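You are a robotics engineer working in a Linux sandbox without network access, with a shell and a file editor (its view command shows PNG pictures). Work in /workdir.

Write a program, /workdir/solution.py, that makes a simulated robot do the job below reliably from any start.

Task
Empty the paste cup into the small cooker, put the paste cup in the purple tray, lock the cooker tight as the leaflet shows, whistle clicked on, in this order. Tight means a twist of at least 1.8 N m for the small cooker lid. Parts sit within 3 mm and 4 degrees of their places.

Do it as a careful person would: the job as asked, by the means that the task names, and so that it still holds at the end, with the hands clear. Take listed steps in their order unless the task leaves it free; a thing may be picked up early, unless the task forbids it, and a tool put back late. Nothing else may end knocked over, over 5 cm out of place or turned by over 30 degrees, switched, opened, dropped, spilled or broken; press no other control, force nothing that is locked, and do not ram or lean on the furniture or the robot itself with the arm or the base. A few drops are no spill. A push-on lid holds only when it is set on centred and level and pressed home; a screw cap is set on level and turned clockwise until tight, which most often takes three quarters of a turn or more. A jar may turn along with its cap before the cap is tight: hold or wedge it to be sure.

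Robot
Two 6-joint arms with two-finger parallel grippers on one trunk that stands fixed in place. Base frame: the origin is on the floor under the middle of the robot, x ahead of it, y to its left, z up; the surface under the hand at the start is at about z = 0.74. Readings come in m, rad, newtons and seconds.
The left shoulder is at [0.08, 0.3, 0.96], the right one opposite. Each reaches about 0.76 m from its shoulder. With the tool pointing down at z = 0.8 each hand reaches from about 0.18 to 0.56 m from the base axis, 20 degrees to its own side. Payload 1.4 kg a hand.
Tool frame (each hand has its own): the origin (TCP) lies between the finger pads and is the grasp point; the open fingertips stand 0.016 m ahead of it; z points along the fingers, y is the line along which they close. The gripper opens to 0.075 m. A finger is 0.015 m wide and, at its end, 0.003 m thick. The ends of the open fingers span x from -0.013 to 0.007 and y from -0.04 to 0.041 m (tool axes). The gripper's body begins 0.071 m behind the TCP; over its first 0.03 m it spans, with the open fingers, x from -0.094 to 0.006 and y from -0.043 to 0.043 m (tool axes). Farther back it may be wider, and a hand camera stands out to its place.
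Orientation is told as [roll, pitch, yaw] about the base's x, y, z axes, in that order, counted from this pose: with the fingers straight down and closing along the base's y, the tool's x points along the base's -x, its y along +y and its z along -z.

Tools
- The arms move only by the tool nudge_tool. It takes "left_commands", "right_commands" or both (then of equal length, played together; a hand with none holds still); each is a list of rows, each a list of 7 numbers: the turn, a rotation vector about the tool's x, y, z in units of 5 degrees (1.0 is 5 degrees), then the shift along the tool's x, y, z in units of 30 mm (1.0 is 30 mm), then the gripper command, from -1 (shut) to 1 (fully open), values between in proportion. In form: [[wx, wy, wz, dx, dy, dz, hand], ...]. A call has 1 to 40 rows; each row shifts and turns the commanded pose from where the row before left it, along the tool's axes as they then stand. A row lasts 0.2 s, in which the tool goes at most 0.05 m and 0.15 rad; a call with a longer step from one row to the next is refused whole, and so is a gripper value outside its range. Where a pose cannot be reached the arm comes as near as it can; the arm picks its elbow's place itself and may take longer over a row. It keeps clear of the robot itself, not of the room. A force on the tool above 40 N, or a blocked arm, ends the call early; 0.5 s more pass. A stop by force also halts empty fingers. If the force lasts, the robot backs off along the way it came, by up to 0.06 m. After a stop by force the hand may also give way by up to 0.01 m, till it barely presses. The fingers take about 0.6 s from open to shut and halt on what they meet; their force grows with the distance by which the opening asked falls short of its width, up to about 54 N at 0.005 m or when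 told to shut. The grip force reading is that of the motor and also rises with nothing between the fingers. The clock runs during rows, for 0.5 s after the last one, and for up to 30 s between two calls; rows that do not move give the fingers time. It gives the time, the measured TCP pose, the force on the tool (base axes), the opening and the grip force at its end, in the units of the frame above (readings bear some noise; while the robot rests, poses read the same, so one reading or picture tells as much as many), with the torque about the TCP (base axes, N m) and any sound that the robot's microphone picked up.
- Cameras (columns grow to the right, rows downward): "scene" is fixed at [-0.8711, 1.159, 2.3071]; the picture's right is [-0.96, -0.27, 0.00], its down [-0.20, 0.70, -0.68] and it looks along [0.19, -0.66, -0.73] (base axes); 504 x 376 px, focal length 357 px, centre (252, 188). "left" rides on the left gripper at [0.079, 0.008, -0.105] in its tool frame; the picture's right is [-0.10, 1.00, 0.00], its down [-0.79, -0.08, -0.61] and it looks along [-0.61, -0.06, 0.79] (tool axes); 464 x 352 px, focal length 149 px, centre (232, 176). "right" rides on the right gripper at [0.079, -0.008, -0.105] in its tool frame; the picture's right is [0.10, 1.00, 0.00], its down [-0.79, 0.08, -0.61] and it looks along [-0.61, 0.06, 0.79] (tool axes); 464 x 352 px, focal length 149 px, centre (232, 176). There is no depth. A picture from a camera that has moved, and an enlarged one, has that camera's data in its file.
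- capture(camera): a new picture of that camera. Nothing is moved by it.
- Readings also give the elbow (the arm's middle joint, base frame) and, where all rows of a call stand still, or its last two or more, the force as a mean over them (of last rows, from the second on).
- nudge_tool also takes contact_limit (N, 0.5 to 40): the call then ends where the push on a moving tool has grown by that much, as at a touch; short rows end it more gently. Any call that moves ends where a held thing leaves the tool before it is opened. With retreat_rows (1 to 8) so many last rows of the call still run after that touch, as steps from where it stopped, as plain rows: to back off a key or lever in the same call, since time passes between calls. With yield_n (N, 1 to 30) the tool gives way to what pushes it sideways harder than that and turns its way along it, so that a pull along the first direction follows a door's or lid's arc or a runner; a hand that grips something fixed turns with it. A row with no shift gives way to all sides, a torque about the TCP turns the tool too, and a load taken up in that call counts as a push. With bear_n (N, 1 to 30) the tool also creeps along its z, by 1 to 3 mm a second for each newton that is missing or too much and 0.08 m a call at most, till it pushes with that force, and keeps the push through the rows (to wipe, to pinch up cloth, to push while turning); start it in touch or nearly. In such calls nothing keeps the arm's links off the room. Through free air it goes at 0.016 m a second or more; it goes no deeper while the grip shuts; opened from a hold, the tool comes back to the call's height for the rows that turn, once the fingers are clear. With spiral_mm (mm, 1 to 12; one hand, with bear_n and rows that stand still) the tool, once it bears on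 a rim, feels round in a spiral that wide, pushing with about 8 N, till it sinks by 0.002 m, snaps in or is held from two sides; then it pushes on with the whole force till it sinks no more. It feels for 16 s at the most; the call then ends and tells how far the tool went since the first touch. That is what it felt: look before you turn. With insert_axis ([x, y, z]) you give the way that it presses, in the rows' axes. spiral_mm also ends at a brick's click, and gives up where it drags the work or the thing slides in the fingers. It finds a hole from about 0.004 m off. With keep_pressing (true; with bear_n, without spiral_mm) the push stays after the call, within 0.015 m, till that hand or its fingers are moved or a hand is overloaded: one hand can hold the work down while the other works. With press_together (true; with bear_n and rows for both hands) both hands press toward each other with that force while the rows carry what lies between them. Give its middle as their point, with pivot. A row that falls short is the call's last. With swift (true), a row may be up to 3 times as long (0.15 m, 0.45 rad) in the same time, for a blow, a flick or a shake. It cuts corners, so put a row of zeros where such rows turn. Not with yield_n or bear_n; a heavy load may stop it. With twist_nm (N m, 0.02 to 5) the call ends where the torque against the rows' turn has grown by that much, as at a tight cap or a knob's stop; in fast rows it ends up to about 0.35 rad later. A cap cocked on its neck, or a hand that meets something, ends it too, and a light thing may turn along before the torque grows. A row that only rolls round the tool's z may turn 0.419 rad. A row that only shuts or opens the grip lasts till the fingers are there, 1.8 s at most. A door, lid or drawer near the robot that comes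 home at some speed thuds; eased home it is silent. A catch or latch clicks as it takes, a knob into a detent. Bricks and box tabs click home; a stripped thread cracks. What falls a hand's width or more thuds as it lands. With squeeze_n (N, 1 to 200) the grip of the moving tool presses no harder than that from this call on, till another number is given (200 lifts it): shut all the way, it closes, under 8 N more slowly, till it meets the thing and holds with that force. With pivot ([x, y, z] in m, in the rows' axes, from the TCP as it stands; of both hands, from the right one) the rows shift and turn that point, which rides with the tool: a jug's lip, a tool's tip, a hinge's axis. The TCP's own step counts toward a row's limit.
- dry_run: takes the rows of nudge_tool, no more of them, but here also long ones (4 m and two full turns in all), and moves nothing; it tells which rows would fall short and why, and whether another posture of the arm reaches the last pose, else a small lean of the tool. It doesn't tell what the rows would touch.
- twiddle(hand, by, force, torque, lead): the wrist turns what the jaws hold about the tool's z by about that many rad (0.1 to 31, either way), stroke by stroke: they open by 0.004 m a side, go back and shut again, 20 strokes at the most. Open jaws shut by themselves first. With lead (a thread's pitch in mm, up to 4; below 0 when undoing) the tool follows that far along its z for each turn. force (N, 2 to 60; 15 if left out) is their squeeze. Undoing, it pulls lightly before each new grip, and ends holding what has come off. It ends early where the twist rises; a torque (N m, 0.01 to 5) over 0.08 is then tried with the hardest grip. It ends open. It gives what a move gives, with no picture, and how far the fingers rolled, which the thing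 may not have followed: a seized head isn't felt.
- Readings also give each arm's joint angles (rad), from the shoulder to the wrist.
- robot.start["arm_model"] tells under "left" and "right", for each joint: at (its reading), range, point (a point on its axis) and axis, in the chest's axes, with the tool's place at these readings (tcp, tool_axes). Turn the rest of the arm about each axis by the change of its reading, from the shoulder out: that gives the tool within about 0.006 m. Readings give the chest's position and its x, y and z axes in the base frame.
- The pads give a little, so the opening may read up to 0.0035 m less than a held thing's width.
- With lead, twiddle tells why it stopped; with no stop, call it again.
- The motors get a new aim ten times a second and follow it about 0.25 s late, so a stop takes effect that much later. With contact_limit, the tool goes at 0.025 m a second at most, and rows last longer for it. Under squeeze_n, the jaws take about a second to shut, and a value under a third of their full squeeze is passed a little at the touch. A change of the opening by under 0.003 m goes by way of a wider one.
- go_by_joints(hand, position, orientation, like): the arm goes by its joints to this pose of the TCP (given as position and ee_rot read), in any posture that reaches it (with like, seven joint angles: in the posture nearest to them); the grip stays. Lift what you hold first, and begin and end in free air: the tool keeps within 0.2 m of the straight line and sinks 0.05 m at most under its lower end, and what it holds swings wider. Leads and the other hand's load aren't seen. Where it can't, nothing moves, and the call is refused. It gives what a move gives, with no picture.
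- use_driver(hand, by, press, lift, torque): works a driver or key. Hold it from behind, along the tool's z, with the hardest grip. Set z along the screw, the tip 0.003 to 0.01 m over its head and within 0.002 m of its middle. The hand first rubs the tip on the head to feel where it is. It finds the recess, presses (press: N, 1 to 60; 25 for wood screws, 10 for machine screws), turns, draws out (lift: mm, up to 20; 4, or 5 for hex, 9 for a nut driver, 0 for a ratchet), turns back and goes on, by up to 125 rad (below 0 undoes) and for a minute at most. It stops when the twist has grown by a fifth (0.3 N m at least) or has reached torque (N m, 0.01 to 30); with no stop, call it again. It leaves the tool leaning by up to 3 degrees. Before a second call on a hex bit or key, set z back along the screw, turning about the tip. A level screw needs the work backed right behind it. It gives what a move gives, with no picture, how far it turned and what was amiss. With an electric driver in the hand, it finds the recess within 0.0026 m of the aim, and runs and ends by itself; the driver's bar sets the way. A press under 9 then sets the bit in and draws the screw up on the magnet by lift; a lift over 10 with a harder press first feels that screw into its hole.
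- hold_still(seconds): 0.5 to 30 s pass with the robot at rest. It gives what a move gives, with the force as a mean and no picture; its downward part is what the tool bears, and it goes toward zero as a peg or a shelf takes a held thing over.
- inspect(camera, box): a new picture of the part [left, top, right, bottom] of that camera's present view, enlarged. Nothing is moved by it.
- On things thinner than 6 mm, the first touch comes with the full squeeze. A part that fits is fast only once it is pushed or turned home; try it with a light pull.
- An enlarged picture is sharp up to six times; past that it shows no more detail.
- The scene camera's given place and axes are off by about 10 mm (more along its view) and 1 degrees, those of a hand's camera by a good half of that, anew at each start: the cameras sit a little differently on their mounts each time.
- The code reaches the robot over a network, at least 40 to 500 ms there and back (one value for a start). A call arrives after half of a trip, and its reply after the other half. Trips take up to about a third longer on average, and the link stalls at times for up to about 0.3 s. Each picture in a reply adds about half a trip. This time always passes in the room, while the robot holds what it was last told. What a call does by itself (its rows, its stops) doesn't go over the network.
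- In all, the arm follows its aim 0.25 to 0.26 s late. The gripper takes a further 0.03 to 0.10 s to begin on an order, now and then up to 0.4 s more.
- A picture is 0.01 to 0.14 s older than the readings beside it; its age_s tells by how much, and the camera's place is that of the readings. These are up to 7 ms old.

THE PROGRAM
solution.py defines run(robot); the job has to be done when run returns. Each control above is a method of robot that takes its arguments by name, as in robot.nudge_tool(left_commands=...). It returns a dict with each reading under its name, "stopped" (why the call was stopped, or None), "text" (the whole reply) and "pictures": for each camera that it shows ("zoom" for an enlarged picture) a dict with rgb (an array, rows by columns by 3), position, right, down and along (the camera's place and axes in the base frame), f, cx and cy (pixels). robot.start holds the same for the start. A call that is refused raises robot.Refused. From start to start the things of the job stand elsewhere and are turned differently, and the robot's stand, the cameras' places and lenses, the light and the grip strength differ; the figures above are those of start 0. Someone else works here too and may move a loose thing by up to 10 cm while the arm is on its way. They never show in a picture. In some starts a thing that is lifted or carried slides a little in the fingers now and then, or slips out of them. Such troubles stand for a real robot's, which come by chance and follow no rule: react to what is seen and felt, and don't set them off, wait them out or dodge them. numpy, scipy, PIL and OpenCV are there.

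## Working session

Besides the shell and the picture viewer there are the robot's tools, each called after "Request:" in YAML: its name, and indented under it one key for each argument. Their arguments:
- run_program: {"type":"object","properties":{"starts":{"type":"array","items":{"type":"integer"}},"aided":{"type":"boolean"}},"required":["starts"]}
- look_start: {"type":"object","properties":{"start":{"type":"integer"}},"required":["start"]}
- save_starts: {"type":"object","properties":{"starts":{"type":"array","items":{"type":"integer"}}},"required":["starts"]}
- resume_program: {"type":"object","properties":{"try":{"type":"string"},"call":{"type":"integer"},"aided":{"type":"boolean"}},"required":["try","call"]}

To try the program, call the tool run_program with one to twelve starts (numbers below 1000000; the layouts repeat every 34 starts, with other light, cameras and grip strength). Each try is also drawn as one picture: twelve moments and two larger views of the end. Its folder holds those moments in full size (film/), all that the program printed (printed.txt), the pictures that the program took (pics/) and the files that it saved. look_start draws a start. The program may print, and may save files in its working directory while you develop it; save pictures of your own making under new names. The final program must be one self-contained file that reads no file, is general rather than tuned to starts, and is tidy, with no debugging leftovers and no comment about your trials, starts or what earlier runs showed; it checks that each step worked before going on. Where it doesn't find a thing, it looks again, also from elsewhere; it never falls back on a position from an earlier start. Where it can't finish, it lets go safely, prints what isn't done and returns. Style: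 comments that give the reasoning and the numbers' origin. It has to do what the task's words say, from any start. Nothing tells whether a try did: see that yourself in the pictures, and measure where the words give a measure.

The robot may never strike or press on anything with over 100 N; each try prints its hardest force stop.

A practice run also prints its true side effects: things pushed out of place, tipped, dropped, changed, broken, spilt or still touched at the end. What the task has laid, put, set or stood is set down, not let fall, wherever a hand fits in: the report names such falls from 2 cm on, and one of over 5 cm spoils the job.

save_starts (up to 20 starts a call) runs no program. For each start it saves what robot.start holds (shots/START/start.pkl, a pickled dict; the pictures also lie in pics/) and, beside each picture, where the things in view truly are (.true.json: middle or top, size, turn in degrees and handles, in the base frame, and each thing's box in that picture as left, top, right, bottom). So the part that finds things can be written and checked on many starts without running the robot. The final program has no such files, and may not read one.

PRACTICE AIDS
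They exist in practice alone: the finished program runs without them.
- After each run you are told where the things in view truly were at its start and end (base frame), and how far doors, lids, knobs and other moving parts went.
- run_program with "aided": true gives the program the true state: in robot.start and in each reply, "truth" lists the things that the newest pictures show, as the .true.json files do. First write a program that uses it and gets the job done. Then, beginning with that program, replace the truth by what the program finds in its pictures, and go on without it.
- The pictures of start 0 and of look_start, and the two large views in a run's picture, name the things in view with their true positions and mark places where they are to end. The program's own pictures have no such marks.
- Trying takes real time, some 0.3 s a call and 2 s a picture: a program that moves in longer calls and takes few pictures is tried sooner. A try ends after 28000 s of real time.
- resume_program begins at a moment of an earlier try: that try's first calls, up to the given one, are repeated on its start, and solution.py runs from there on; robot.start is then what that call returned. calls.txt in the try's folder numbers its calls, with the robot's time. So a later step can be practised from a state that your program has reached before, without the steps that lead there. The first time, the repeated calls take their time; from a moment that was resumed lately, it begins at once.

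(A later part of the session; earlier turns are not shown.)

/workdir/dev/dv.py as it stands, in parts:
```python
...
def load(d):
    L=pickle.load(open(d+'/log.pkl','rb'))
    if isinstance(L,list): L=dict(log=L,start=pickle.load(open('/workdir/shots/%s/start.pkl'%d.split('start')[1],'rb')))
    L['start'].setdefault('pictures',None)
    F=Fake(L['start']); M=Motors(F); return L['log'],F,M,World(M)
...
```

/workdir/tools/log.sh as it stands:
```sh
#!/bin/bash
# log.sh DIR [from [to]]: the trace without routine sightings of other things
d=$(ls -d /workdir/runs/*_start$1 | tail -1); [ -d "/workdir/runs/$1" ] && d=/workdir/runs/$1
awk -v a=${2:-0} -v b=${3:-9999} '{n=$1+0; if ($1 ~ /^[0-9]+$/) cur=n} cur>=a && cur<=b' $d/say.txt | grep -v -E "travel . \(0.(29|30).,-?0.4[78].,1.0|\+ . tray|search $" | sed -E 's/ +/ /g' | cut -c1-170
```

View /workdir/tmp/m.png

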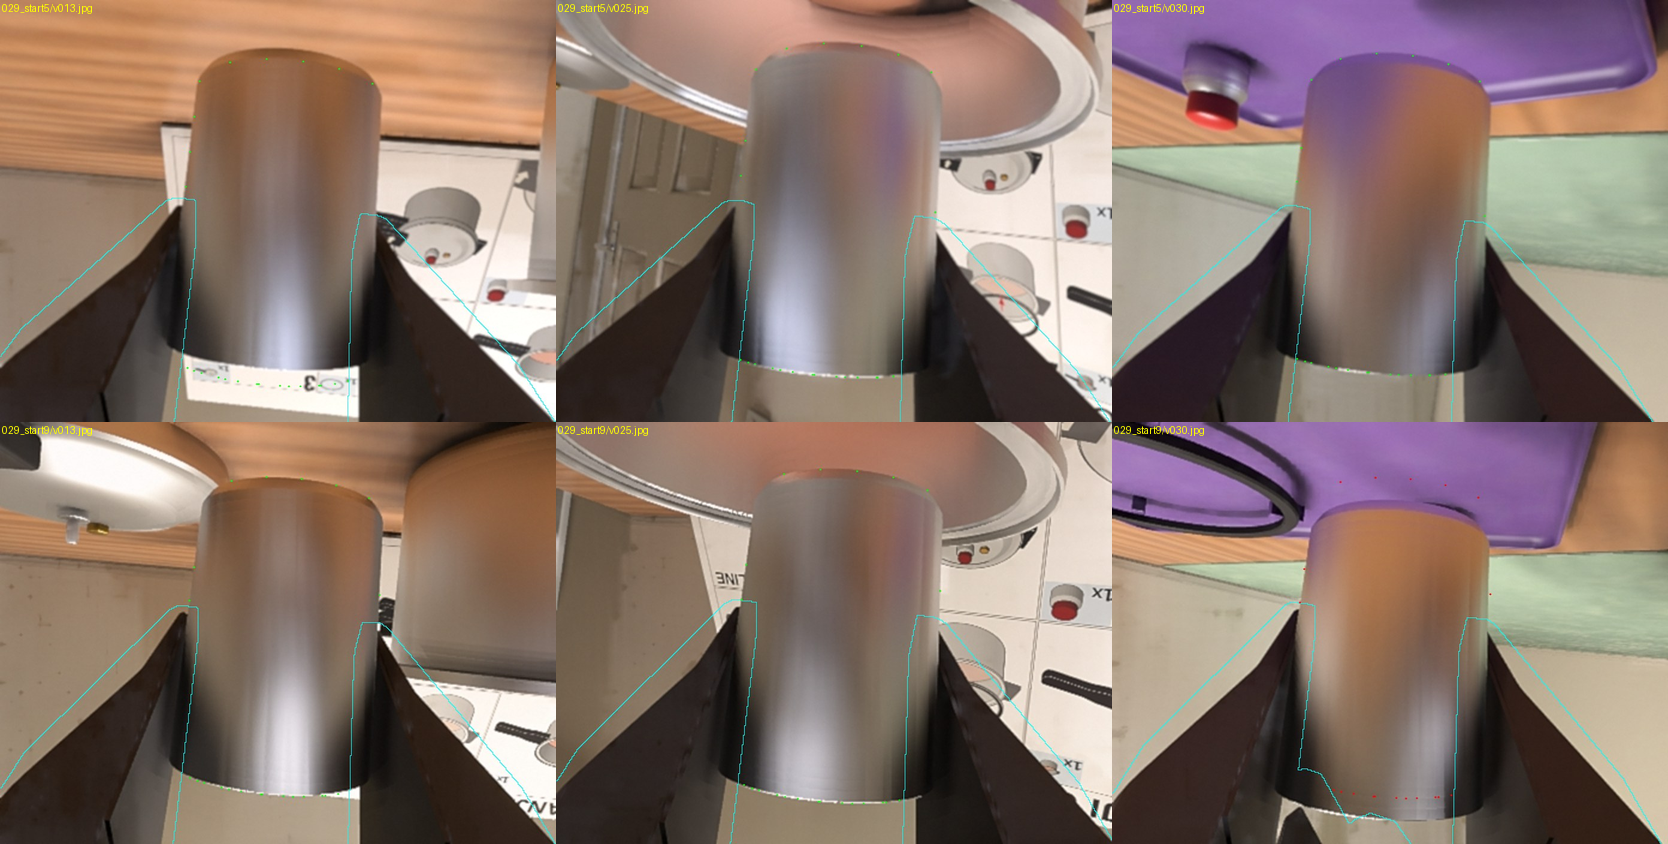

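```bash
cd /workdir && tools/log.sh 029_start9 24 39 2>/dev/null | grep -v -E "\+ . (gasket|whistle|lid|pot)" | cut -c1-140;  tools/log.sh 029_start5 24 39 2>/dev/null | grep -v -E "\+ . (gasket|whistle|lid|pot)" | cut -c1-140; python3 - <<'E'
import pickle
for s in (9,5):
    L=pickle.load(open('runs/029_start%d/log.pkl'%s,'rb'))
    for e in L['log']:
        if e['n'] in (13,17,25,29,30): print(e['n'],e['h'],e['box'],e['truth']['paste cup'],'paste cup' in e['fresh'],e['r']['right_position'],e['r']['right_width'])
E
```

```text
 24 74.3 stow_cup
 24 74.3 set_down cup 
 24 74.3 carry cup 
 25 74.3 + r cup s0.3 at(0.5375,-0.1496,0.8610) l2.6 err(2.5,-0.6,5.0) 0.95/0.51 !3
 27 85.5 travel r (0.447,0.187,0.844) t54 miss(-0.0,-0.5,-0.1,0.1,-0.4,-1.3)
 28 90.3 travel l (0.528,0.280,0.941) t34 miss(0.4,-0.3,0.7,-0.2,0.1,0.4)
 29 90.3 lower cup goal:tray left
 30 90.3 MISS r cup s0.3 at(0.4438,0.1876,0.7984) l0.7 err(1.8,5.6,9.4) 
 31 94.4 straight r to(0.444,0.189,0.800) miss(-1.0,1.4,1.9) rot(-0.3,-0.3,-0.5)
 32 96.4 sink 17.9 z0.7507 F(-1.7,-2.7,3.6) lead(-0.0,2.3,0.0,0.0,-0.0,0.1) 
 33 98.0 lean -0.3 z0.7502 F(-2.1,-1.9,3.6) 
 33 98.0 release cup 
 34 99.4 jaws r 75 -> 75.1 z0.7468
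 35 101.8 straight r to(0.441,0.189,0.870) miss(0.9,0.5,-6.0) rot(-0.0,0.4,-0.1)
 35 101.8 look_at cup
 37 110.1 travel l (0.433,0.165,0.932) t4 miss(0.1,-0.2,1.3,-0.5,0.1,0.2)
 38 110.1 + l cup s0.9 at(0.4422,0.1865,0.7440) l0.0 err(-1.8,1.5,0.0) 0.96/0.89 !1
 39 110.1 seat_gasket
 39 110.1 pick left gasket 
 24 74.0 stow_cup
 24 74.0 set_down cup 
 24 74.0 carry cup 
 25 74.0 + r cup s0.4 at(0.4965,-0.0983,0.8594) l4.2 err(-2.5,-3.3,6.4) 0.91/0.56 !4
 27 85.8 travel r (0.465,0.258,0.843) t56 miss(0.2,0.1,-0.2,-0.3,-0.3,-0.6)
 28 89.5 travel l (0.523,0.414,1.010) t34 miss(-0.1,0.1,0.1,-0.0,0.1,-0.2)
 29 89.5 lower cup goal:tray left
 30 89.5 + r cup s0.4 at(0.4651,0.2596,0.7959) l1.5 err(0.1,6.6,15.9) 0.95/0.15 !1
 31 92.8 straight r to(0.465,0.261,0.804) miss(-0.5,0.7,3.3) rot(0.1,-0.3,-0.5)
 32 94.8 sink 19.3 z0.7582 F(-3.5,-4.7,3.9) lead(-0.0,2.2,0.7,0.8,-0.0,0.1) 
 33 96.4 lean -0.3 z0.7585 F(-0.8,-1.2,4.1) 
 33 96.4 release cup 
 34 97.8 jaws r 75 -> 74.3 z0.7527
 35 100.2 straight r to(0.465,0.263,0.880) miss(-0.6,-1.4,-14.1) rot(-0.1,1.3,-0.1)
 35 100.2 look_at cup
 37 109.2 travel l (0.475,0.232,0.921) t5 miss(-0.2,-0.3,0.7,-0.4,-0.3,-0.0)
 38 109.2 + l cup s0.9 at(0.4699,0.2594,0.7441) l0.0 err(-0.1,3.4,0.1) 0.88/0.69 !3
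 39 109.2 seat_gasket
 39 109.2 pick right gasket 
13 right [145, 102, 319, 234] {'name': 'paste cup', 'centre': [0.437, -0.315, 0.835], 'size': [0.056, 0.056, 0.072], 'yaw': -90.0, 'tilt': 0, 'foot_top_z': [0.799, 0.872]} True [0.4348, -0.3149, 0.8519] 0.0533
17 right [146, 102, 319, 234] {'name': 'paste cup', 'centre': [0.539, -0.137, 0.901], 'size': [0.056, 0.056, 0.072], 'yaw': -118.0, 'tilt': 29, 'foot_top_z': [0.85, 0.951]} True [0.5397, -0.1379, 0.9149] 0.0533
25 right [148, 106, 316, 233] {'name': 'paste cup', 'centre': [0.535, -0.149, 0.895], 'size': [0.056, 0.056, 0.072], 'yaw': -107.0, 'tilt': 5, 'foot_top_z': [0.856, 0.934]} True [0.5325, -0.1434, 0.9064] 0.0517
29 left None {'name': 'paste cup', 'centre': [0.442, 0.182, 0.828], 'size': [0.056, 0.056, 0.072], 'yaw': -25.0, 'tilt': 4, 'foot_top_z': [0.789, 0.867]} True [0.4384, 0.1923, 0.8418] 0.0511
30 right [145, 103, 320, 235] {'name': 'paste cup', 'centre': [0.442, 0.182, 0.828], 'size': [0.056, 0.056, 0.072], 'yaw': -25.0, 'tilt': 4, 'foot_top_z': [0.789, 0.867]} True [0.4384, 0.1923, 0.8418] 0.0511
13 right [144, 88, 318, 219] {'name': 'paste cup', 'centre': [0.457, -0.314, 0.832], 'size': [0.056, 0.056, 0.072], 'yaw': -94.0, 'tilt': 0, 'foot_top_z': [0.796, 0.868]} True [0.4544, -0.3141, 0.8613] 0.0535
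17 right [144, 89, 320, 223] {'name': 'paste cup', 'centre': [0.505, -0.08, 0.894], 'size': [0.056, 0.056, 0.072], 'yaw': -142.0, 'tilt': 26, 'foot_top_z': [0.846, 0.942]} True [0.5039, -0.075, 0.9148] 0.0535
25 right [146, 88, 316, 218] {'name': 'paste cup', 'centre': [0.499, -0.095, 0.892], 'size': [0.056, 0.056, 0.072], 'yaw': -133.0, 'tilt': 6, 'foot_top_z': [0.853, 0.932]} True [0.4921, -0.0821, 0.9098] 0.0523
29 left None {'name': 'paste cup', 'centre': [0.465, 0.253, 0.817], 'size': [0.056, 0.056, 0.072], 'yaw': -26.0, 'tilt': 3, 'foot_top_z': [0.78, 0.855]} True [0.4578, 0.2734, 0.8559] 0.0523
30 right [143, 84, 321, 219] {'name': 'paste cup', 'centre': [0.465, 0.253, 0.817], 'size': [0.056, 0.056, 0.072], 'yaw': -26.0, 'tilt': 3, 'foot_top_z': [0.78, 0.855]} True [0.4578, 0.2734, 0.8559] 0.0523
```

```bash
cd /workdir; ls; wc -l src/*; cat src/00_head* src/10_geo* src/20_arm*
```

```text
dev
old
pics
runs
shots
solution.py
src
start0
tmp
tools
    19 src/00_head.py
    83 src/10_geometry.py
   246 src/20_arm.py
   286 src/30_things.py
   403 src/40_vision.py
   327 src/50_plan.py
   297 src/60_hands.py
   232 src/70_job.py
  1893 total
"""Load and lock a small pressure cooker with two arms and their hand cameras."""
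import itertools

import cv2
import numpy as np
from scipy.linalg import null_space
from scipy.spatial.distance import cdist
from scipy.spatial.transform import Rotation

TABLE = 0.74  # height of the table top, from the robot's description
DEG = np.pi / 180


class Trouble(Exception):
    """A step did not go as planned. The work goes on with a fresh look, from the step `redo` if one is named."""

    def __init__(self, what, redo=None):
        super().__init__(what)
        self.redo = redo
# ------------------------------------------------------------------ geometry
# Poses are 4 x 4 matrices; all helpers also take stacks of them.

def turn(axis, angle):
    """A rotation about the x (0), y (1) or z (2) axis."""
    angle = np.asarray(angle, float)
    pose = np.tile(np.eye(4), angle.shape + (1, 1))
    i, j = (axis + 1) % 3, (axis + 2) % 3
    pose[..., i, i] = pose[..., j, j] = np.cos(angle)
    pose[..., j, i] = np.sin(angle)
    pose[..., i, j] = -np.sin(angle)
    return pose


def vectors(*parts):
    return np.stack(np.broadcast_arrays(*parts), -1).astype(float)


def shift(x=0.0, y=0.0, z=0.0):
    offset = vectors(x, y, z)
    pose = np.tile(np.eye(4), offset.shape[:-1] + (1, 1))
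    pose[..., :3, 3] = offset
    return pose


def upright(x, y, z, yaw=0.0):
    return shift(x, y, z) @ turn(2, yaw)


def small_move(step):
    """The pose for a rotation vector and a shift, given as six numbers."""
    step = np.asarray(step, float)
    pose = shift(*np.moveaxis(step[..., 3:], -1, 0))
    pose[..., :3, :3] = Rotation.from_rotvec(step[..., :3]).as_matrix()
    return pose


def invert(pose):
    return np.linalg.inv(pose)


def difference(a, b):
    """Rotation vector and shift that lead from a to b, in a's axes."""
    step = invert(a) @ b
    return np.concatenate([Rotation.from_matrix(step[..., :3, :3]).as_rotvec(), step[..., :3, 3]], -1)


def place(pose, points):
    """Points given in the pose's frame, in its parent's frame."""
    return points @ np.swapaxes(pose[..., :3, :3], -1, -2) + pose[..., None, :3, 3]


def origin(pose):
    return pose[..., :3, 3]


def heading(pose):
    return np.arctan2(pose[..., 1, 0], pose[..., 0, 0])


def lean(pose):
    return np.arccos(np.clip(pose[..., 2, 2], -1, 1))


def length(vector):
    return np.linalg.norm(vector, axis=-1)


def unit(vector):
    return vector / (length(vector)[..., None] + 1e-12)


def screws(axes, points):
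    """Columns (spin, velocity at the base origin) for unit turns about lines."""
    return np.hstack([axes, np.cross(points, axes)]).T


DOWN = turn(1, np.pi)  # the tool's axes with the fingers straight down


def hand(x, y, z, yaw, tilt):
    """A tool pose whose fingers point `tilt` off straight down, toward `yaw`."""
    return upright(x, y, z, yaw) @ turn(1, -np.asarray(tilt)) @ DOWN
# ---------------------------------------------------------------------- arms

JOINTS = [0, 1, 3, 4, 5, 6]  # of the seven reported joints, the third is fixed
OPEN = 0.075
# How far a joint rests behind its command after a move (friction over stiffness, and play), and its stiffness
# in N m per rad. Both come from the joints' step responses; the lag is refined while the arm works.
LAG = np.array([0.6, 1.15, 0.9, 0.9, 0.75, 0.6]) * DEG
STIFFNESS = np.array([80.0, 80.0, 80.0, 10.0, 10.0, 10.0])
PLAY = np.array([0.19, 0.07, 0.04, 0.04, 0.15, 0.0]) * DEG  # by this a link trails its motor, as the cameras measure
SCATTER = 0.7 * DEG  # sticking and slipping never changes the lag by more than this
SHOULDER = np.eye(6)[1]  # a positive turn of it lowers the hand


class Arm:
    """Kinematics and command state of one arm.

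    Joint angles are base, shoulder, elbow, wrist pitch, wrist yaw and roll. They are always the true
    ones: the motors' readings less their play, plus `offset`. The cameras calibrate that offset, the pose
    of the arm's `foot`, and the `mount` of its camera.
    """

    def __init__(self, start, name):
        self.name = name
        self.side = 1 if name == "left" else -1
        model, chest = start["arm_model"][name], np.array(start["chest position"])
        point, axis = np.array(model["point"])[JOINTS] + chest, np.array(model["axis"])[JOINTS]
        tool = shift(*(chest + model["tcp"]))
        tool[:3, :3] = Rotation.from_matrix(np.transpose(model["tool_axes"])).as_matrix()
        wrist = point[5] + axis[5] * ((point[4] - point[5]) @ axis[5])  # where the last two axes cross
        self.base = np.r_[point[0, :2], point[1, 2]]
        self.foot = shift(*self.base)
        self.links = length(np.diff([self.base, *point[1:4], wrist], axis=0))
        self.wrist_to_tool = (origin(tool) - wrist) @ tool[:3, :3]
        self.offset, self.play = np.zeros(6), np.zeros(6)
        # The model's readings and ranges, carried over to the angles used here.
        self.q = self.solve(tool)
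        self.sign = np.sign((self.screws()[:3].T * axis).sum(1))
        self.zero = self.q - self.sign * np.array(model["at"])[JOINTS]
        self.limits = np.sort(self.zero + self.sign * np.array(model["range"])[JOINTS].T, axis=0)
        self.limits[0, 2] = 15 * DEG  # a straighter elbow has no reach left to correct with
        self.reading = self.sensed(start)
        self.read(start)
        self.command = self.q.copy()
        self.opening = OPEN
        self.lag, self.bias = LAG.copy(), np.zeros(6)  # the bias is the lead that the arm's own weight takes
        self.load = np.zeros(4)  # weight in N and its centre in tool axes
        self.travel = np.zeros(6)  # of each joint, since the last picture
        # The camera's nominal mount, from the robot's description.
        along = np.array([-0.610, -0.060 * self.side, 0.790])
        right = np.array([-0.060 * self.side, 0.610, 0.0])
        self.mount = shift(0.0792, 0.0079 * self.side, -0.1048)
        self.mount[:3, :3] = np.transpose([v / length(v) for v in (right, np.cross(along, right), along)])

    def sensed(self, reply):
        """The motors' angles, from the reported tool pose, which has finer digits than the joint readings."""
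        pose = shift(*reply[self.name + "_position"] - self.base)
        pose[:3, :3] = Rotation.from_euler("xyz", reply[self.name + "_ee_rot"]).as_matrix()
        return self.solve(self.foot @ pose @ DOWN)

    def read(self, reply):
        before, self.reading = self.reading, self.sensed(reply)
        self.play = np.clip(self.play + self.reading - before, -PLAY, PLAY)
        self.q = self.reading - self.play + self.offset
        self.width = reply[self.name + "_width"]
        self.wrench = np.r_[reply[self.name + "_wrist_torque"],
                            reply.get(self.name + "_mean force", reply[self.name + "_contact_force"])]

    def chain(self, q):
        """The tool pose, and the places of base, shoulder, elbow, wrist pitch joint and wrist centre."""
        base, shoulder, elbow, pitch, yaw, roll = np.moveaxis(q, -1, 0)
        slope = vectors(0, shoulder, shoulder + elbow, shoulder + elbow + pitch + np.pi / 2)
        out, drop = (np.cumsum(np.insert(self.links * f(slope), 0, 0, axis=-1), -1) for f in (np.cos, np.sin))
        points = vectors(out * np.cos(base)[..., None], out * np.sin(base)[..., None], -drop)
        tool = turn(2, base) @ turn(1, shoulder + elbow + pitch) @ turn(0, yaw) @ DOWN @ turn(2, roll)
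        tool[..., :3, 3] = points[..., 4, :] + tool[..., :3, :3] @ self.wrist_to_tool
        return self.foot @ tool, place(self.foot, points)

    def tool(self, q=None):
        return self.chain(self.q if q is None else q)[0]

    def camera(self):
        return self.tool() @ self.mount

    def solve(self, tool):
        """Joint angles for tool poses, elbow up. A pose out of reach gives a straight elbow."""
        tool = invert(self.foot) @ tool
        x, y, z = np.moveaxis(origin(tool) - tool[..., :3, :3] @ self.wrist_to_tool, -1, 0)
        base = np.arctan2(y, x)
        seen = turn(2, -base) @ tool
        slope, yaw = np.arctan2(-seen[..., 0, 2], -seen[..., 2, 2]), np.arcsin(np.clip(seen[..., 1, 2], -1, 1))
        roll = heading(DOWN @ turn(0, -yaw) @ turn(1, -slope) @ seen)
        first, upper, fore, last = self.links
        out, drop = np.hypot(x, y) - first + last * np.sin(slope), -z - last * np.cos(slope)
        elbow = np.arccos(np.clip((out**2 + drop**2 - upper**2 - fore**2) / (2 * upper * fore), -1, 1))
        shoulder = np.arctan2(drop, out) - np.arctan2(fore * np.sin(elbow), upper + fore * np.cos(elbow))
        return vectors(base, shoulder, elbow, slope - shoulder - elbow, yaw, roll)

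    def slack(self, q):
        """The angle by which a posture stays inside the joint ranges; negative if it does not."""
        q = q - self.offset
        return np.minimum(q - self.limits[0], self.limits[1] - q).min(-1)

    def screws(self, q=None):
        q = self.q if q is None else q
        tool, points = self.chain(q)
        link = self.foot @ turn(2, q[0]) @ turn(1, q[1:4].sum())
        axes = np.array([self.foot[:3, 2], link[:3, 1], link[:3, 1], link[:3, 1], link[:3, 0], tool[:3, 2]])
        return screws(axes, points[[0, 1, 2, 3, 4, 4]])

    def jacobian(self, q, point):
        """The velocity of a point on the tool (tool axes) for each joint."""
        twist, at = self.screws(q), place(self.tool(q), np.array([point]))[0]
        return twist[3:] + np.cross(twist[:3].T, at).T

    def deflection(self, q, force, point):
        """How far the command must lead the joints for a point on the tool to exert a force."""
        return force @ self.jacobian(q, point) / STIFFNESS

    def sag(self, q):
        return self.deflection(q, np.array([0, 0, self.load[0]]), self.load[1:])

    def lead(self):
        """How far the command leads each joint, beyond what the weights take."""
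        return self.command - (self.q - self.offset) - self.sag(self.q) - self.bias

    def aim(self, q, lead=0.0):
        """The command for a posture. With no lead, friction holds the joints equally well both ways."""
        return np.clip(q - self.offset + self.sag(q) + self.bias + lead, *self.limits)

    def commands(self, path):
        """Commands that make the soft, sticky joints follow a path, and how each joint is driven at its end.

        A joint only moves once its command leads it by the friction lag, so the lead swings over to that
        lag as soon as the path asks for about 0.15 degrees in a new direction.
        """
        last, lead, commands, driven = self.q, self.lead(), [], np.zeros(6)
        for q in path:
            change, last = q - last, q
            lead = lead + 14 * change
            driven = np.where(abs(change) < 1e-9, driven, np.sign(lead) * (abs(lead) >= self.lag))
            lead = np.clip(lead, -self.lag, self.lag)
            commands.append(self.aim(q, lead))
        return np.array(commands), driven

    def learn(self, driven):
        """After a move through free air, each driven joint shows its lag. What is no mere scatter counts in full."""
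        surprise = (self.lead() - driven * self.lag) * abs(driven)
        scatter = np.clip(surprise, -SCATTER, SCATTER)
        self.bias = self.bias + surprise - 0.7 * scatter
        self.lag = np.clip(self.lag + 0.1 * scatter * driven, 0.6 * LAG, 1.6 * LAG)


def paced(arm, path, pace):
    """Resample a joint path into rows that start and end gently; pace 1 is about 0.2 m a second."""
    tools = arm.tool(path)
    steps = difference(tools[:-1], tools[1:])
    cost = np.max([length(steps[:, :3]) / 0.13, length(steps[:, 3:]) / 0.04,
                   abs(np.diff(path, axis=0)).max(1) / 0.16], axis=0) + 1e-9
    way = np.r_[0, np.cumsum(cost)]
    count = int(way[-1] / pace) + 3
    speed = np.minimum(np.minimum(np.arange(count) + 1, count - np.arange(count)), 3)
    marks = np.cumsum(speed) / speed.sum() * way[-1]
    return np.transpose([np.interp(marks, way, joint) for joint in path.T])


class Motors:
    """Sends joint commands to the robot as rows and keeps the arms' readings up to date."""

    def __init__(self, robot):
        self.robot = robot
        self.arms = [Arm(robot.start, name) for name in ("left", "right")]
        self.heard = ""

    def take(self, reply):
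        for arm in self.arms:
            before = arm.q
            arm.read(reply)
            arm.travel += abs(arm.q - before)
        self.heard += " ".join(line for line in reply["text"].splitlines() if "heard" in line)

    def send(self, commands, rest=1, stray=12 * DEG):
        """Play {arm: joint commands} together, then rest for some rows."""
        count = max(map(len, commands.values())) + rest
        poses = {}
        for arm, goals in commands.items():
            goals = np.vstack([arm.command, *goals])
            poses[arm] = arm.tool(goals[np.minimum(np.arange(count + 1), len(goals) - 1)])
            arm.command = goals[-1]
        steps = {arm: difference(pose[:-1], pose[1:]) for arm, pose in poses.items()}
        # A row may turn 0.15 rad and go 0.05 m; longer ones are cut into equal parts.
        parts = np.max([np.maximum(length(s[:, :3]) / 0.145, length(s[:, 3:]) / 0.048) for s in steps.values()], 0)
        rows = {arm: [] for arm in steps}
        for arm, (index, n) in itertools.product(steps, enumerate(parts.astype(int) + 1)):
            spin, way = steps[arm][index, :3] / n, steps[arm][index, 3:] / n
            for part in range(n):
                along = Rotation.from_rotvec(-spin * part).apply(way)
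                rows[arm].append(np.r_[spin / (5 * DEG), along / 0.03, 2 * arm.opening / OPEN - 1].tolist())
        for first in range(0, len(rows[arm]), 40):
            reply = self.robot.nudge_tool(**{a.name + "_commands": r[first:first + 40] for a, r in rows.items()})
            self.take(reply)
            if reply["stopped"]:
                self.give_up(commands, "the arm was stopped: " + reply["stopped"])
        # An arm that keeps clear of the robot falls short without a stop.
        if any(abs(arm.command - arm.q + arm.offset).max() > stray for arm in commands):
            self.give_up(commands, "the arm fell short")

    def give_up(self, arms, why):
        """After a stop the robot takes its command back to about where the arm stands."""
        for arm in arms:
            arm.command = arm.aim(arm.q)
        raise Trouble(why)

    def follow(self, paths, pace=1.0, touch=False):
        """Move along {arm: joint path}. With `touch` the arm may end in contact, which teaches nothing."""
        plans = {arm: arm.commands(paced(arm, np.vstack([arm.q, path]), pace)) for arm, path in paths.items()}
        self.send({arm: plan[0] for arm, plan in plans.items()})
        if not touch:
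            for arm, (_, driven) in plans.items():
                arm.learn(driven)

    def adjust(self, arm, change):
        """Move joints by tiny angles: each must first take up its friction lag in that direction."""
        way, lead = np.sign(change), arm.lead()
        lead = np.where(way == 0, lead, way * np.maximum(0.9 * arm.lag, way * lead))
        self.send({arm: [arm.aim(arm.q + change, lead)]})
        arm.learn(way)

    def sink(self, arm, point, depth):
        """Lower a point of the tool at 2 cm a second with the shoulder alone.

        Whatever friction does, the point then stays on one known arc. Each millimetre that it is
        stopped short presses with about 0.4 N.
        """
        angles = np.linspace(0, -depth / arm.jacobian(arm.q, point)[2, 1], int(abs(depth) / 0.004) + 2)
        self.send({arm: [arm.aim(arm.q + angle * SHOULDER, arm.lag * SHOULDER) for angle in angles]})

    def lean(self, arm, load):
        """Change the upward force that the arm exerts (N, and its point in tool axes), in a few even steps."""
        before, arm.load = arm.sag(arm.q), load
        goal = np.clip(arm.command + arm.sag(arm.q) - before, *arm.limits)
        self.send({arm: np.linspace(arm.command, goal, 5)[1:]})

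    def jaws(self, arm, opening):
        """Set the opening while the arm rests without pushing."""
        arm.opening = opening
        self.send({arm: [arm.aim(arm.q)]}, rest=3)
```

```bash
cd /workdir; cat src/30_things*
```

```text
# -------------------------------------------------------------------- things
# Each thing has its frame at the middle of its foot, with x along its handle. Sizes are the parts' own,
# measured on them.

GREY, PURPLE, YELLOW, STEEL, RED, DARK, WHITE, GLOSS, ANY = range(9)  # colour features; ANY expects nothing


def ring(radius, z, count):
    angle = (np.arange(count) + 0.5) * 2 * np.pi / count
    return vectors(radius * np.cos(angle), radius * np.sin(angle), z)


class Drum:
    """An upright cylinder, or a ring if it has a hole."""

    def __init__(self, radius, low, high, hole=-1.0):
        self.radius, self.low, self.high, self.hole = radius, low, high, hole

    def sideways(self, x, y):
        out = np.hypot(x, y)
        return np.maximum(out - self.radius, self.hole - out)

    def distance(self, points):
        side = self.sideways(points[..., 0], points[..., 1])
        level = np.maximum(points[..., 2] - self.high, self.low - points[..., 2])
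        return np.hypot(np.maximum(side, 0), np.maximum(level, 0)) + np.minimum(np.maximum(side, level), 0)

    def skin(self):
        count = int(self.radius / 0.003) + 6
        return np.vstack([ring(self.radius, z, count) for z in (self.low, self.high)])


class Block(Drum):
    """A box, given by its spans along x and y."""

    def __init__(self, xs, ys, low, high):
        self.xs, self.ys, self.low, self.high = xs, ys, low, high

    def sideways(self, x, y):
        x, y = np.maximum(self.xs[0] - x, x - self.xs[1]), np.maximum(self.ys[0] - y, y - self.ys[1])
        return np.hypot(np.maximum(x, 0), np.maximum(y, 0)) + np.minimum(np.maximum(x, y), 0)

    def skin(self):
        return np.array(list(itertools.product(np.linspace(*self.xs, 6), self.ys, (self.low, self.high))))


# An outline is a function of the eye's place in the thing's frame. It gives one row for each edge point:
# the point, the outward normal, the tangent, the feature found inside, and how far inside to test it.

def edge_rows(points, normals, tangents, feature, inset):
    points, normals, tangents = np.broadcast_arrays(points, normals, tangents)
    return np.hstack([points, normals, tangents, np.tile([feature, inset], (len(points), 1))])


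def wall(points, normals, high, feature, inset):
    """An upright wall's outline is its foot where it faces the eye, and its top where it faces away."""
    def outline(eye):
        facing = ((eye - points) * normals).sum(1) > 0
        seen = np.c_[points[:, :2], np.where(facing == (eye[2] > points[:, 2]), points[:, 2], high)]
        return edge_rows(seen, normals, np.cross([0, 0, 1], normals), feature, inset)
    return outline


def arc(radius, z, feature, inset, count=40):
    """The foot of a round wall, on the side that faces the eye."""
    def outline(eye):
        angle = np.arctan2(eye[1], eye[0]) + np.linspace(-0.9, 0.9, count) * np.arccos(min(radius / length(eye[:2]), 1))
        normals = vectors(np.cos(angle), np.sin(angle), 0)
        rows = edge_rows(radius * normals + [0, 0, z], normals, np.cross([0, 0, 1], normals), feature, inset)
        return rows if length(eye[:2]) > 0.4 * abs(eye[2] - z) + radius else rows[:0]  # hidden from above
    return outline


def circle(radius, low, high, feature, inset, count=60, hole=False):
    return wall(ring(radius, low, count), ring(-1.0 if hole else 1.0, 0, count), high, feature, inset)


def border(corners, feature, inset, spacing=0.008):
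    """A wall through corners (x, y, low, high) that run anticlockwise, and its mirror image about x."""
    corners, points, normals = np.array(corners), [], []
    for a, b in zip(corners, corners[1:]):
        count = int(length((b - a)[:2]) / spacing) + 1
        points += [a + (b - a) * (i + 0.5) / count for i in range(count)]
        normals += [np.array([b[1] - a[1], a[0] - b[0], 0]) / length((b - a)[:2])] * count
    points, normals = np.vstack([points, np.multiply(points, [1, -1, 1, 1])]), np.array(normals)
    return wall(points[:, :3], np.vstack([normals, normals * [1, -1, 1]]), points[:, 3], feature, inset)


def flanks(xs, ys, low, high, feature=ANY):
    """The two upright lines at which a wall through some points turns away from the eye."""
    corners = vectors(xs, ys, 0)
    middle = corners.mean(0)

    def outline(eye):
        rays, sight = (corners - eye)[:, :2], (middle - eye)[:2]
        angle = np.arctan2(rays @ [-sight[1], sight[0]], rays @ sight)
        points = corners[np.repeat([angle.argmin(), angle.argmax()], 5)]
        rows = edge_rows(points + vectors(0, 0, np.tile(np.linspace(low, high, 5), 2)), points - middle, [0, 0, 1], feature, 0.004)
        return rows if length(rays).min() > 0.6 * abs(eye[2] - high) else rows[:0]  # too short from above
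    return outline


def silhouette(profile, feature, inset, count):
    """The outline of a convex turned shape from any side; its profile is given as corners (radius, z)."""
    corners = np.vstack([ring(radius, z, 48) for radius, z in profile])

    def outline(eye):
        rays, sight = corners - eye, corners.mean(0) - eye
        flat = rays @ null_space(sight[None]) / (rays @ sight)[:, None]
        hull = cv2.convexHull(flat.astype(np.float32), returnPoints=False)[:, 0]
        hull = np.r_[hull, hull[0]]
        way = np.r_[0, np.cumsum(length(np.diff(flat[hull], axis=0)))]
        at = np.interp((np.arange(count) + 0.5) / count * way[-1], way, np.arange(len(hull)))
        first, second = corners[hull[at.astype(int)]], corners[hull[at.astype(int) + 1]]
        points = first + (at % 1)[:, None] * (second - first)
        return edge_rows(points, points - corners.mean(0), unit(second - first), feature, inset)
    return outline


class Thing:
    """A part with its shape for planning (`solids`), for finding (`spots`) and for measuring (`edges`).

    `spots` are (feature, points, weight) that do not depend on how it is turned. `pose` is relative to
    `parent`: an arm's tool, another thing, or None for the base frame.
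    """

    def __init__(self, name, solids, spots, edges, turns=False, weight=0.0, centre=(0, 0, 0)):
        self.name, self.solids, self.spots, self.edges, self.turns = name, solids, spots, edges, turns
        self.weight, self.centre = weight, np.array([centre], float)
        self.pose, self.parent, self.hidden = None, None, False
        self.skin = np.vstack([solid.skin() for solid in solids]) if solids else None
        self.size = length(self.skin).max() if solids else 0.0

    def world(self):
        if self.parent is None:
            return self.pose
        return (self.parent.tool() if isinstance(self.parent, Arm) else self.parent.world()) @ self.pose

    def holder(self):
        return self.parent if isinstance(self.parent, Arm) else None

    def outline(self, eye):
        """All edge rows, with their normals turned square to the line of sight."""
        rows = np.vstack([edge(eye) for edge in self.edges])
        square = unit(np.cross(rows[:, 6:9], rows[:, :3] - eye))
        rows[:, 3:6] = square * np.sign((square * rows[:, 3:6]).sum(1))[:, None]
        return rows

    def distance(self, points):
        return np.min([solid.distance(points) for solid in self.solids], axis=0)


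TRAY_FLOOR = 0.004
TRAY_HALF = np.array([0.11, 0.155])
GASKET_REST = 0.014  # the gasket waits on four posts in the tray
GASKET_RADIUS = 0.0765  # of the middle of its section
POT_TOP = 0.108
GASKET_SEAT = 0.105  # the ledge inside the pot's rim
LID_SEAT = 0.098  # the skirt of a seated lid reaches 10 mm below the pot's rim
PIN_TOP = 0.0485  # of the vent pin above the lid's foot; the whistle clicks on 11 mm lower
HANDLE_END = 0.2138


def handle(low, high):
    """Solids and outlines of the long handle, which the pot and the lid have alike."""
    corners = np.array([(HANDLE_END, 0), (HANDLE_END, 0.0085), (0.2072, 0.0139), (0.14, 0.0124), (0.115, 0.0177), (0.09, 0.0184)])
    ends = flanks(*np.vstack([corners, corners * [1, -1]]).T, low + 0.003, high - 0.003, GLOSS)

    def tip(eye):
        rows = ends(eye)
        return rows[rows[:, 0] > 0.2]
    return ([Block((0.071, 0.125), (-0.0185, 0.0185), low, high), Block((0.12, HANDLE_END), (-0.014, 0.014), low, high)],
            [border([(x, y, low, high) for x, y in corners], GLOSS, 0.005), tip])


def make_things():
    # Upright steel walls mirror the table, so only their upper faces look grey.
    blocks, edges = handle(0.0737, 0.0888)
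    pot = Thing(
        "pot",
        [Drum(0.076, 0, 0.1), Drum(0.0845, 0.101, 0.108), Block((-0.104, -0.075), (-0.023, 0.023), 0.077, 0.086), *blocks],
        [(GREY, ring(0.079, 0.107, 24), 1), (GREY, ring(0.06, 0.107, 12), -0.4), (GREY, ring(0.098, 0.107, 16), -0.6)],
        [circle(0.0842, 0.1075, 0.108, GREY, 0.004), circle(0.0738, 0.1028, 0.1056, GREY, 0.004, 48, hole=True), *edges,
         flanks(*ring(0.0759, 0, 120).T[:2], 0.015, 0.07), arc(0.0752, 0.0078, ANY, 0.004, 12),
         border([(-0.088, 0.023, 0.0783, 0.085), (-0.104, 0.023, 0.0783, 0.085), (-0.104, 0, 0.0783, 0.085)], GREY, 0.005)],
        turns=True)
    blocks, edges = handle(0.017, 0.0316)
    lid = Thing(
        "lid",
        [Drum(0.089, 0, 0.016), Drum(0.05, 0.01, 0.025), Drum(0.004, 0.02, 0.05),
         Block((0.1, 0.195), (-0.0107, 0.0107), 0, 0.017), *blocks],
        [(GREY, ring(0.035, 0.025, 8), 0.5), (GREY, ring(0.064, 0.02, 20), 0.5), (GREY, ring(0.105, 0.006, 24), -1)],
        [circle(0.0866, 0.0131, 0.0167, GREY, 0.005, 72), arc(0.0882, 0, ANY, 0.004, 24), *edges,
         border([(0.19, 0.0107, 0.001, 0.017), (0.11, 0.0107, 0.001, 0.017)], GLOSS, 0.005)],
        turns=True, weight=3.2, centre=(0.03, 0, 0.02))
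    gasket = Thing(
        "gasket", [Drum(0.0805, 0, 0.006, hole=0.0725)],
        [(DARK, ring(GASKET_RADIUS, 0.003, 24), 1), (DARK, ring(0.063, 0.003, 12), -0.5),
         (DARK, ring(0.09, 0.003, 12), -0.5)],
        [circle(0.0805, 0.0005, 0.0041, DARK, 0.004), circle(0.0721, 0.0005, 0.0041, DARK, 0.004, hole=True)], weight=0.2)
    cup = Thing(
        "cup", [Drum(0.028, 0, 0.072)],
        [(YELLOW, ring(0.018, 0.072, 12), 1), (YELLOW, ring(0.038, 0.072, 12), -1)],
        [circle(0.0274, 0.0715, 0.0715, STEEL, 0.004, 36),
         silhouette([(0.0232, 0), (0.0247, 0.002), (0.0276, 0.0715)], STEEL, 0.004, 28)],
        weight=1.0, centre=(0, 0, 0.03))
    whistle = Thing(
        "whistle", [Drum(0.014, 0, 0.018), Drum(0.011, 0.018, 0.031)],
        [(RED, ring(0.006, 0.029, 6), 1), (RED, ring(0.024, 0.025, 10), -1)],
        [silhouette([(0.0111, 0.0192), (0.0111, 0.029), (0.0092, 0.0306), (0.003, 0.031)], RED, 0.004, 36),
         silhouette([(0.012, 0), (0.014, 0.003), (0.014, 0.015), (0.0111, 0.0192)], ANY, 0.004, 24)],
        weight=0.6, centre=(0, 0, 0.012))
    sides = [[(0.1092, 0), (0.1092, 0.14)], [(0.095, 0.1542), (-0.095, 0.1542)], [(-0.1092, 0.14), (-0.1092, 0)]]
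    tray = Thing(
        "tray",
        [Block((x - 0.004, x + 0.004), (-0.155, 0.155), 0, 0.014) for x in (-0.106, 0.106)]
        + [Block((-0.11, 0.11), (y - 0.004, y + 0.004), 0, 0.014) for y in (-0.151, 0.151)],
        [(PURPLE, ring(r, 0, int(110 * r) + 3), 2.5 * r * (1 - (r / 0.18)**2)) for r in np.arange(0.015, 0.21, 0.02)],
        [border([(x, y, 0.009, 0.009) for x, y in side], PURPLE, 0.006, 0.012) for side in sides], turns=True)
    # The leaflet faces the robot and leans back from its foot. It is only ever an obstacle.
    across = np.linspace(-0.2, 0.2, 15)
    leaflet = Thing(
        "leaflet", [Block((x, 0.2), (-0.26, 0.26), 0, top) for x, top in ((0, 0.09), (0.03, 0.18), (0.06, 0.27))],
        [(WHITE, vectors(0.42 * z, across, z), 0.3) for z in (0.01, 0.05, 0.09, 0.13)]
        + [(WHITE, vectors(-0.012, across, 0), -0.8), (WHITE, vectors(0.004, [-0.23, 0.23], 0.008), -0.3)], [])
    return tray, pot, lid, cup, gasket, whistle, leaflet


# A finger's section at some heights along the tool's z: its thickness at the camera's side (x = 5.6 mm)
# and the x of its far edge, in mm.
FINGER_Z = np.array([-62, -41, -33, -25, -17, -9, -1, 7, 13.4, 15.5])
FINGER_THICKNESS = np.array([22, 20.3, 17, 13.6, 10.1, 7.1, 5.8, 4.3, 3.1, 1.5])
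FINGER_FAR = np.array([-85, -55, -47.3, -40.8, -34.3, -28.1, -21.5, -13.4, -6.9, -4.4])


def finger_edges(width, side, z):
    """Points on a finger's outer near edge, inner near edge and far edge."""
    inner = width * 500 - 0.12
    return [vectors(x, side * y, z) / 1000 for x, y in (
        (5.6, inner + np.interp(z, FINGER_Z, FINGER_THICKNESS)), (5.6, inner),
        (np.interp(z, FINGER_Z, FINGER_FAR), inner + 0.041 * (15 - z)))]


def make_fingers(arm):
    """The fingers as a thing of known place, by which the camera's mount is calibrated."""
    def outline(_):
        rows = []
        for side in (-1, 1):
            near = finger_edges(arm.width, side, np.linspace(-38, 12.5, 30))[0]
            far = finger_edges(arm.width, side, np.linspace(-23, 12, 22))[2]
            tip = vectors(0.0051, side * (arm.width / 2 + np.array([0.0006, 0.0009, 0.0012])), 0.016)
            for points, normal in ((near, [0, side, 0]), (far, [0, -side, 0]), (tip, [0, 0, 1])):
                rows.append(edge_rows(points, normal, np.gradient(points, axis=0) * 1000, DARK, 0.0015))
        return np.vstack(rows)
    fingers = Thing("fingers", [], [], [outline])
    fingers.pose, fingers.parent = np.eye(4), arm
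    return fingers


def balls(points, radius):
    return np.concatenate([points, np.broadcast_to(radius, points.shape[:-1])[..., None]], -1)


def hand_parts(width):
    """The hand as convex groups of balls (x, y, z, radius) in tool axes; the fingers come first."""
    parts = []
    for side in (-1, 1):
        outer, inner, far = finger_edges(width, side, FINGER_Z)
        parts.append(balls(np.vstack([outer, inner, far, (outer + far)[:5] / 2]), 0.0005))
    body = itertools.product(np.linspace(-0.08, -0.008, 4), np.linspace(-0.04, 0.04, 4), [-0.085])
    return parts + [balls(np.array(list(body)), 0.017), balls(vectors(-0.044, 0, [-0.115, -0.14, -0.166]), 0.034),
                    np.array([[0.086, 0, -0.113, 0.02], [0.055, 0, -0.125, 0.01], [0.025, 0, -0.125, 0.01]])]


def link_parts(joints):
    """Upper arm, forearm and wrist link as rows of balls in the base frame."""
    parts = []
    for first, count, radius in ((1, 5, 0.04), (2, 7, 0.035), (3, 2, 0.038)):
        a, b = joints[..., first:first + 1, :], joints[..., first + 1:first + 2, :]
        parts.append(balls(a + (b - a) * np.linspace(0, 1, count)[:, None], radius))
    return parts


def arm_parts(arm, q, width):
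    tool, joints = arm.chain(q)
    return [balls(place(tool, part[:, :3]), part[:, 3]) for part in hand_parts(width)] + link_parts(joints)
```

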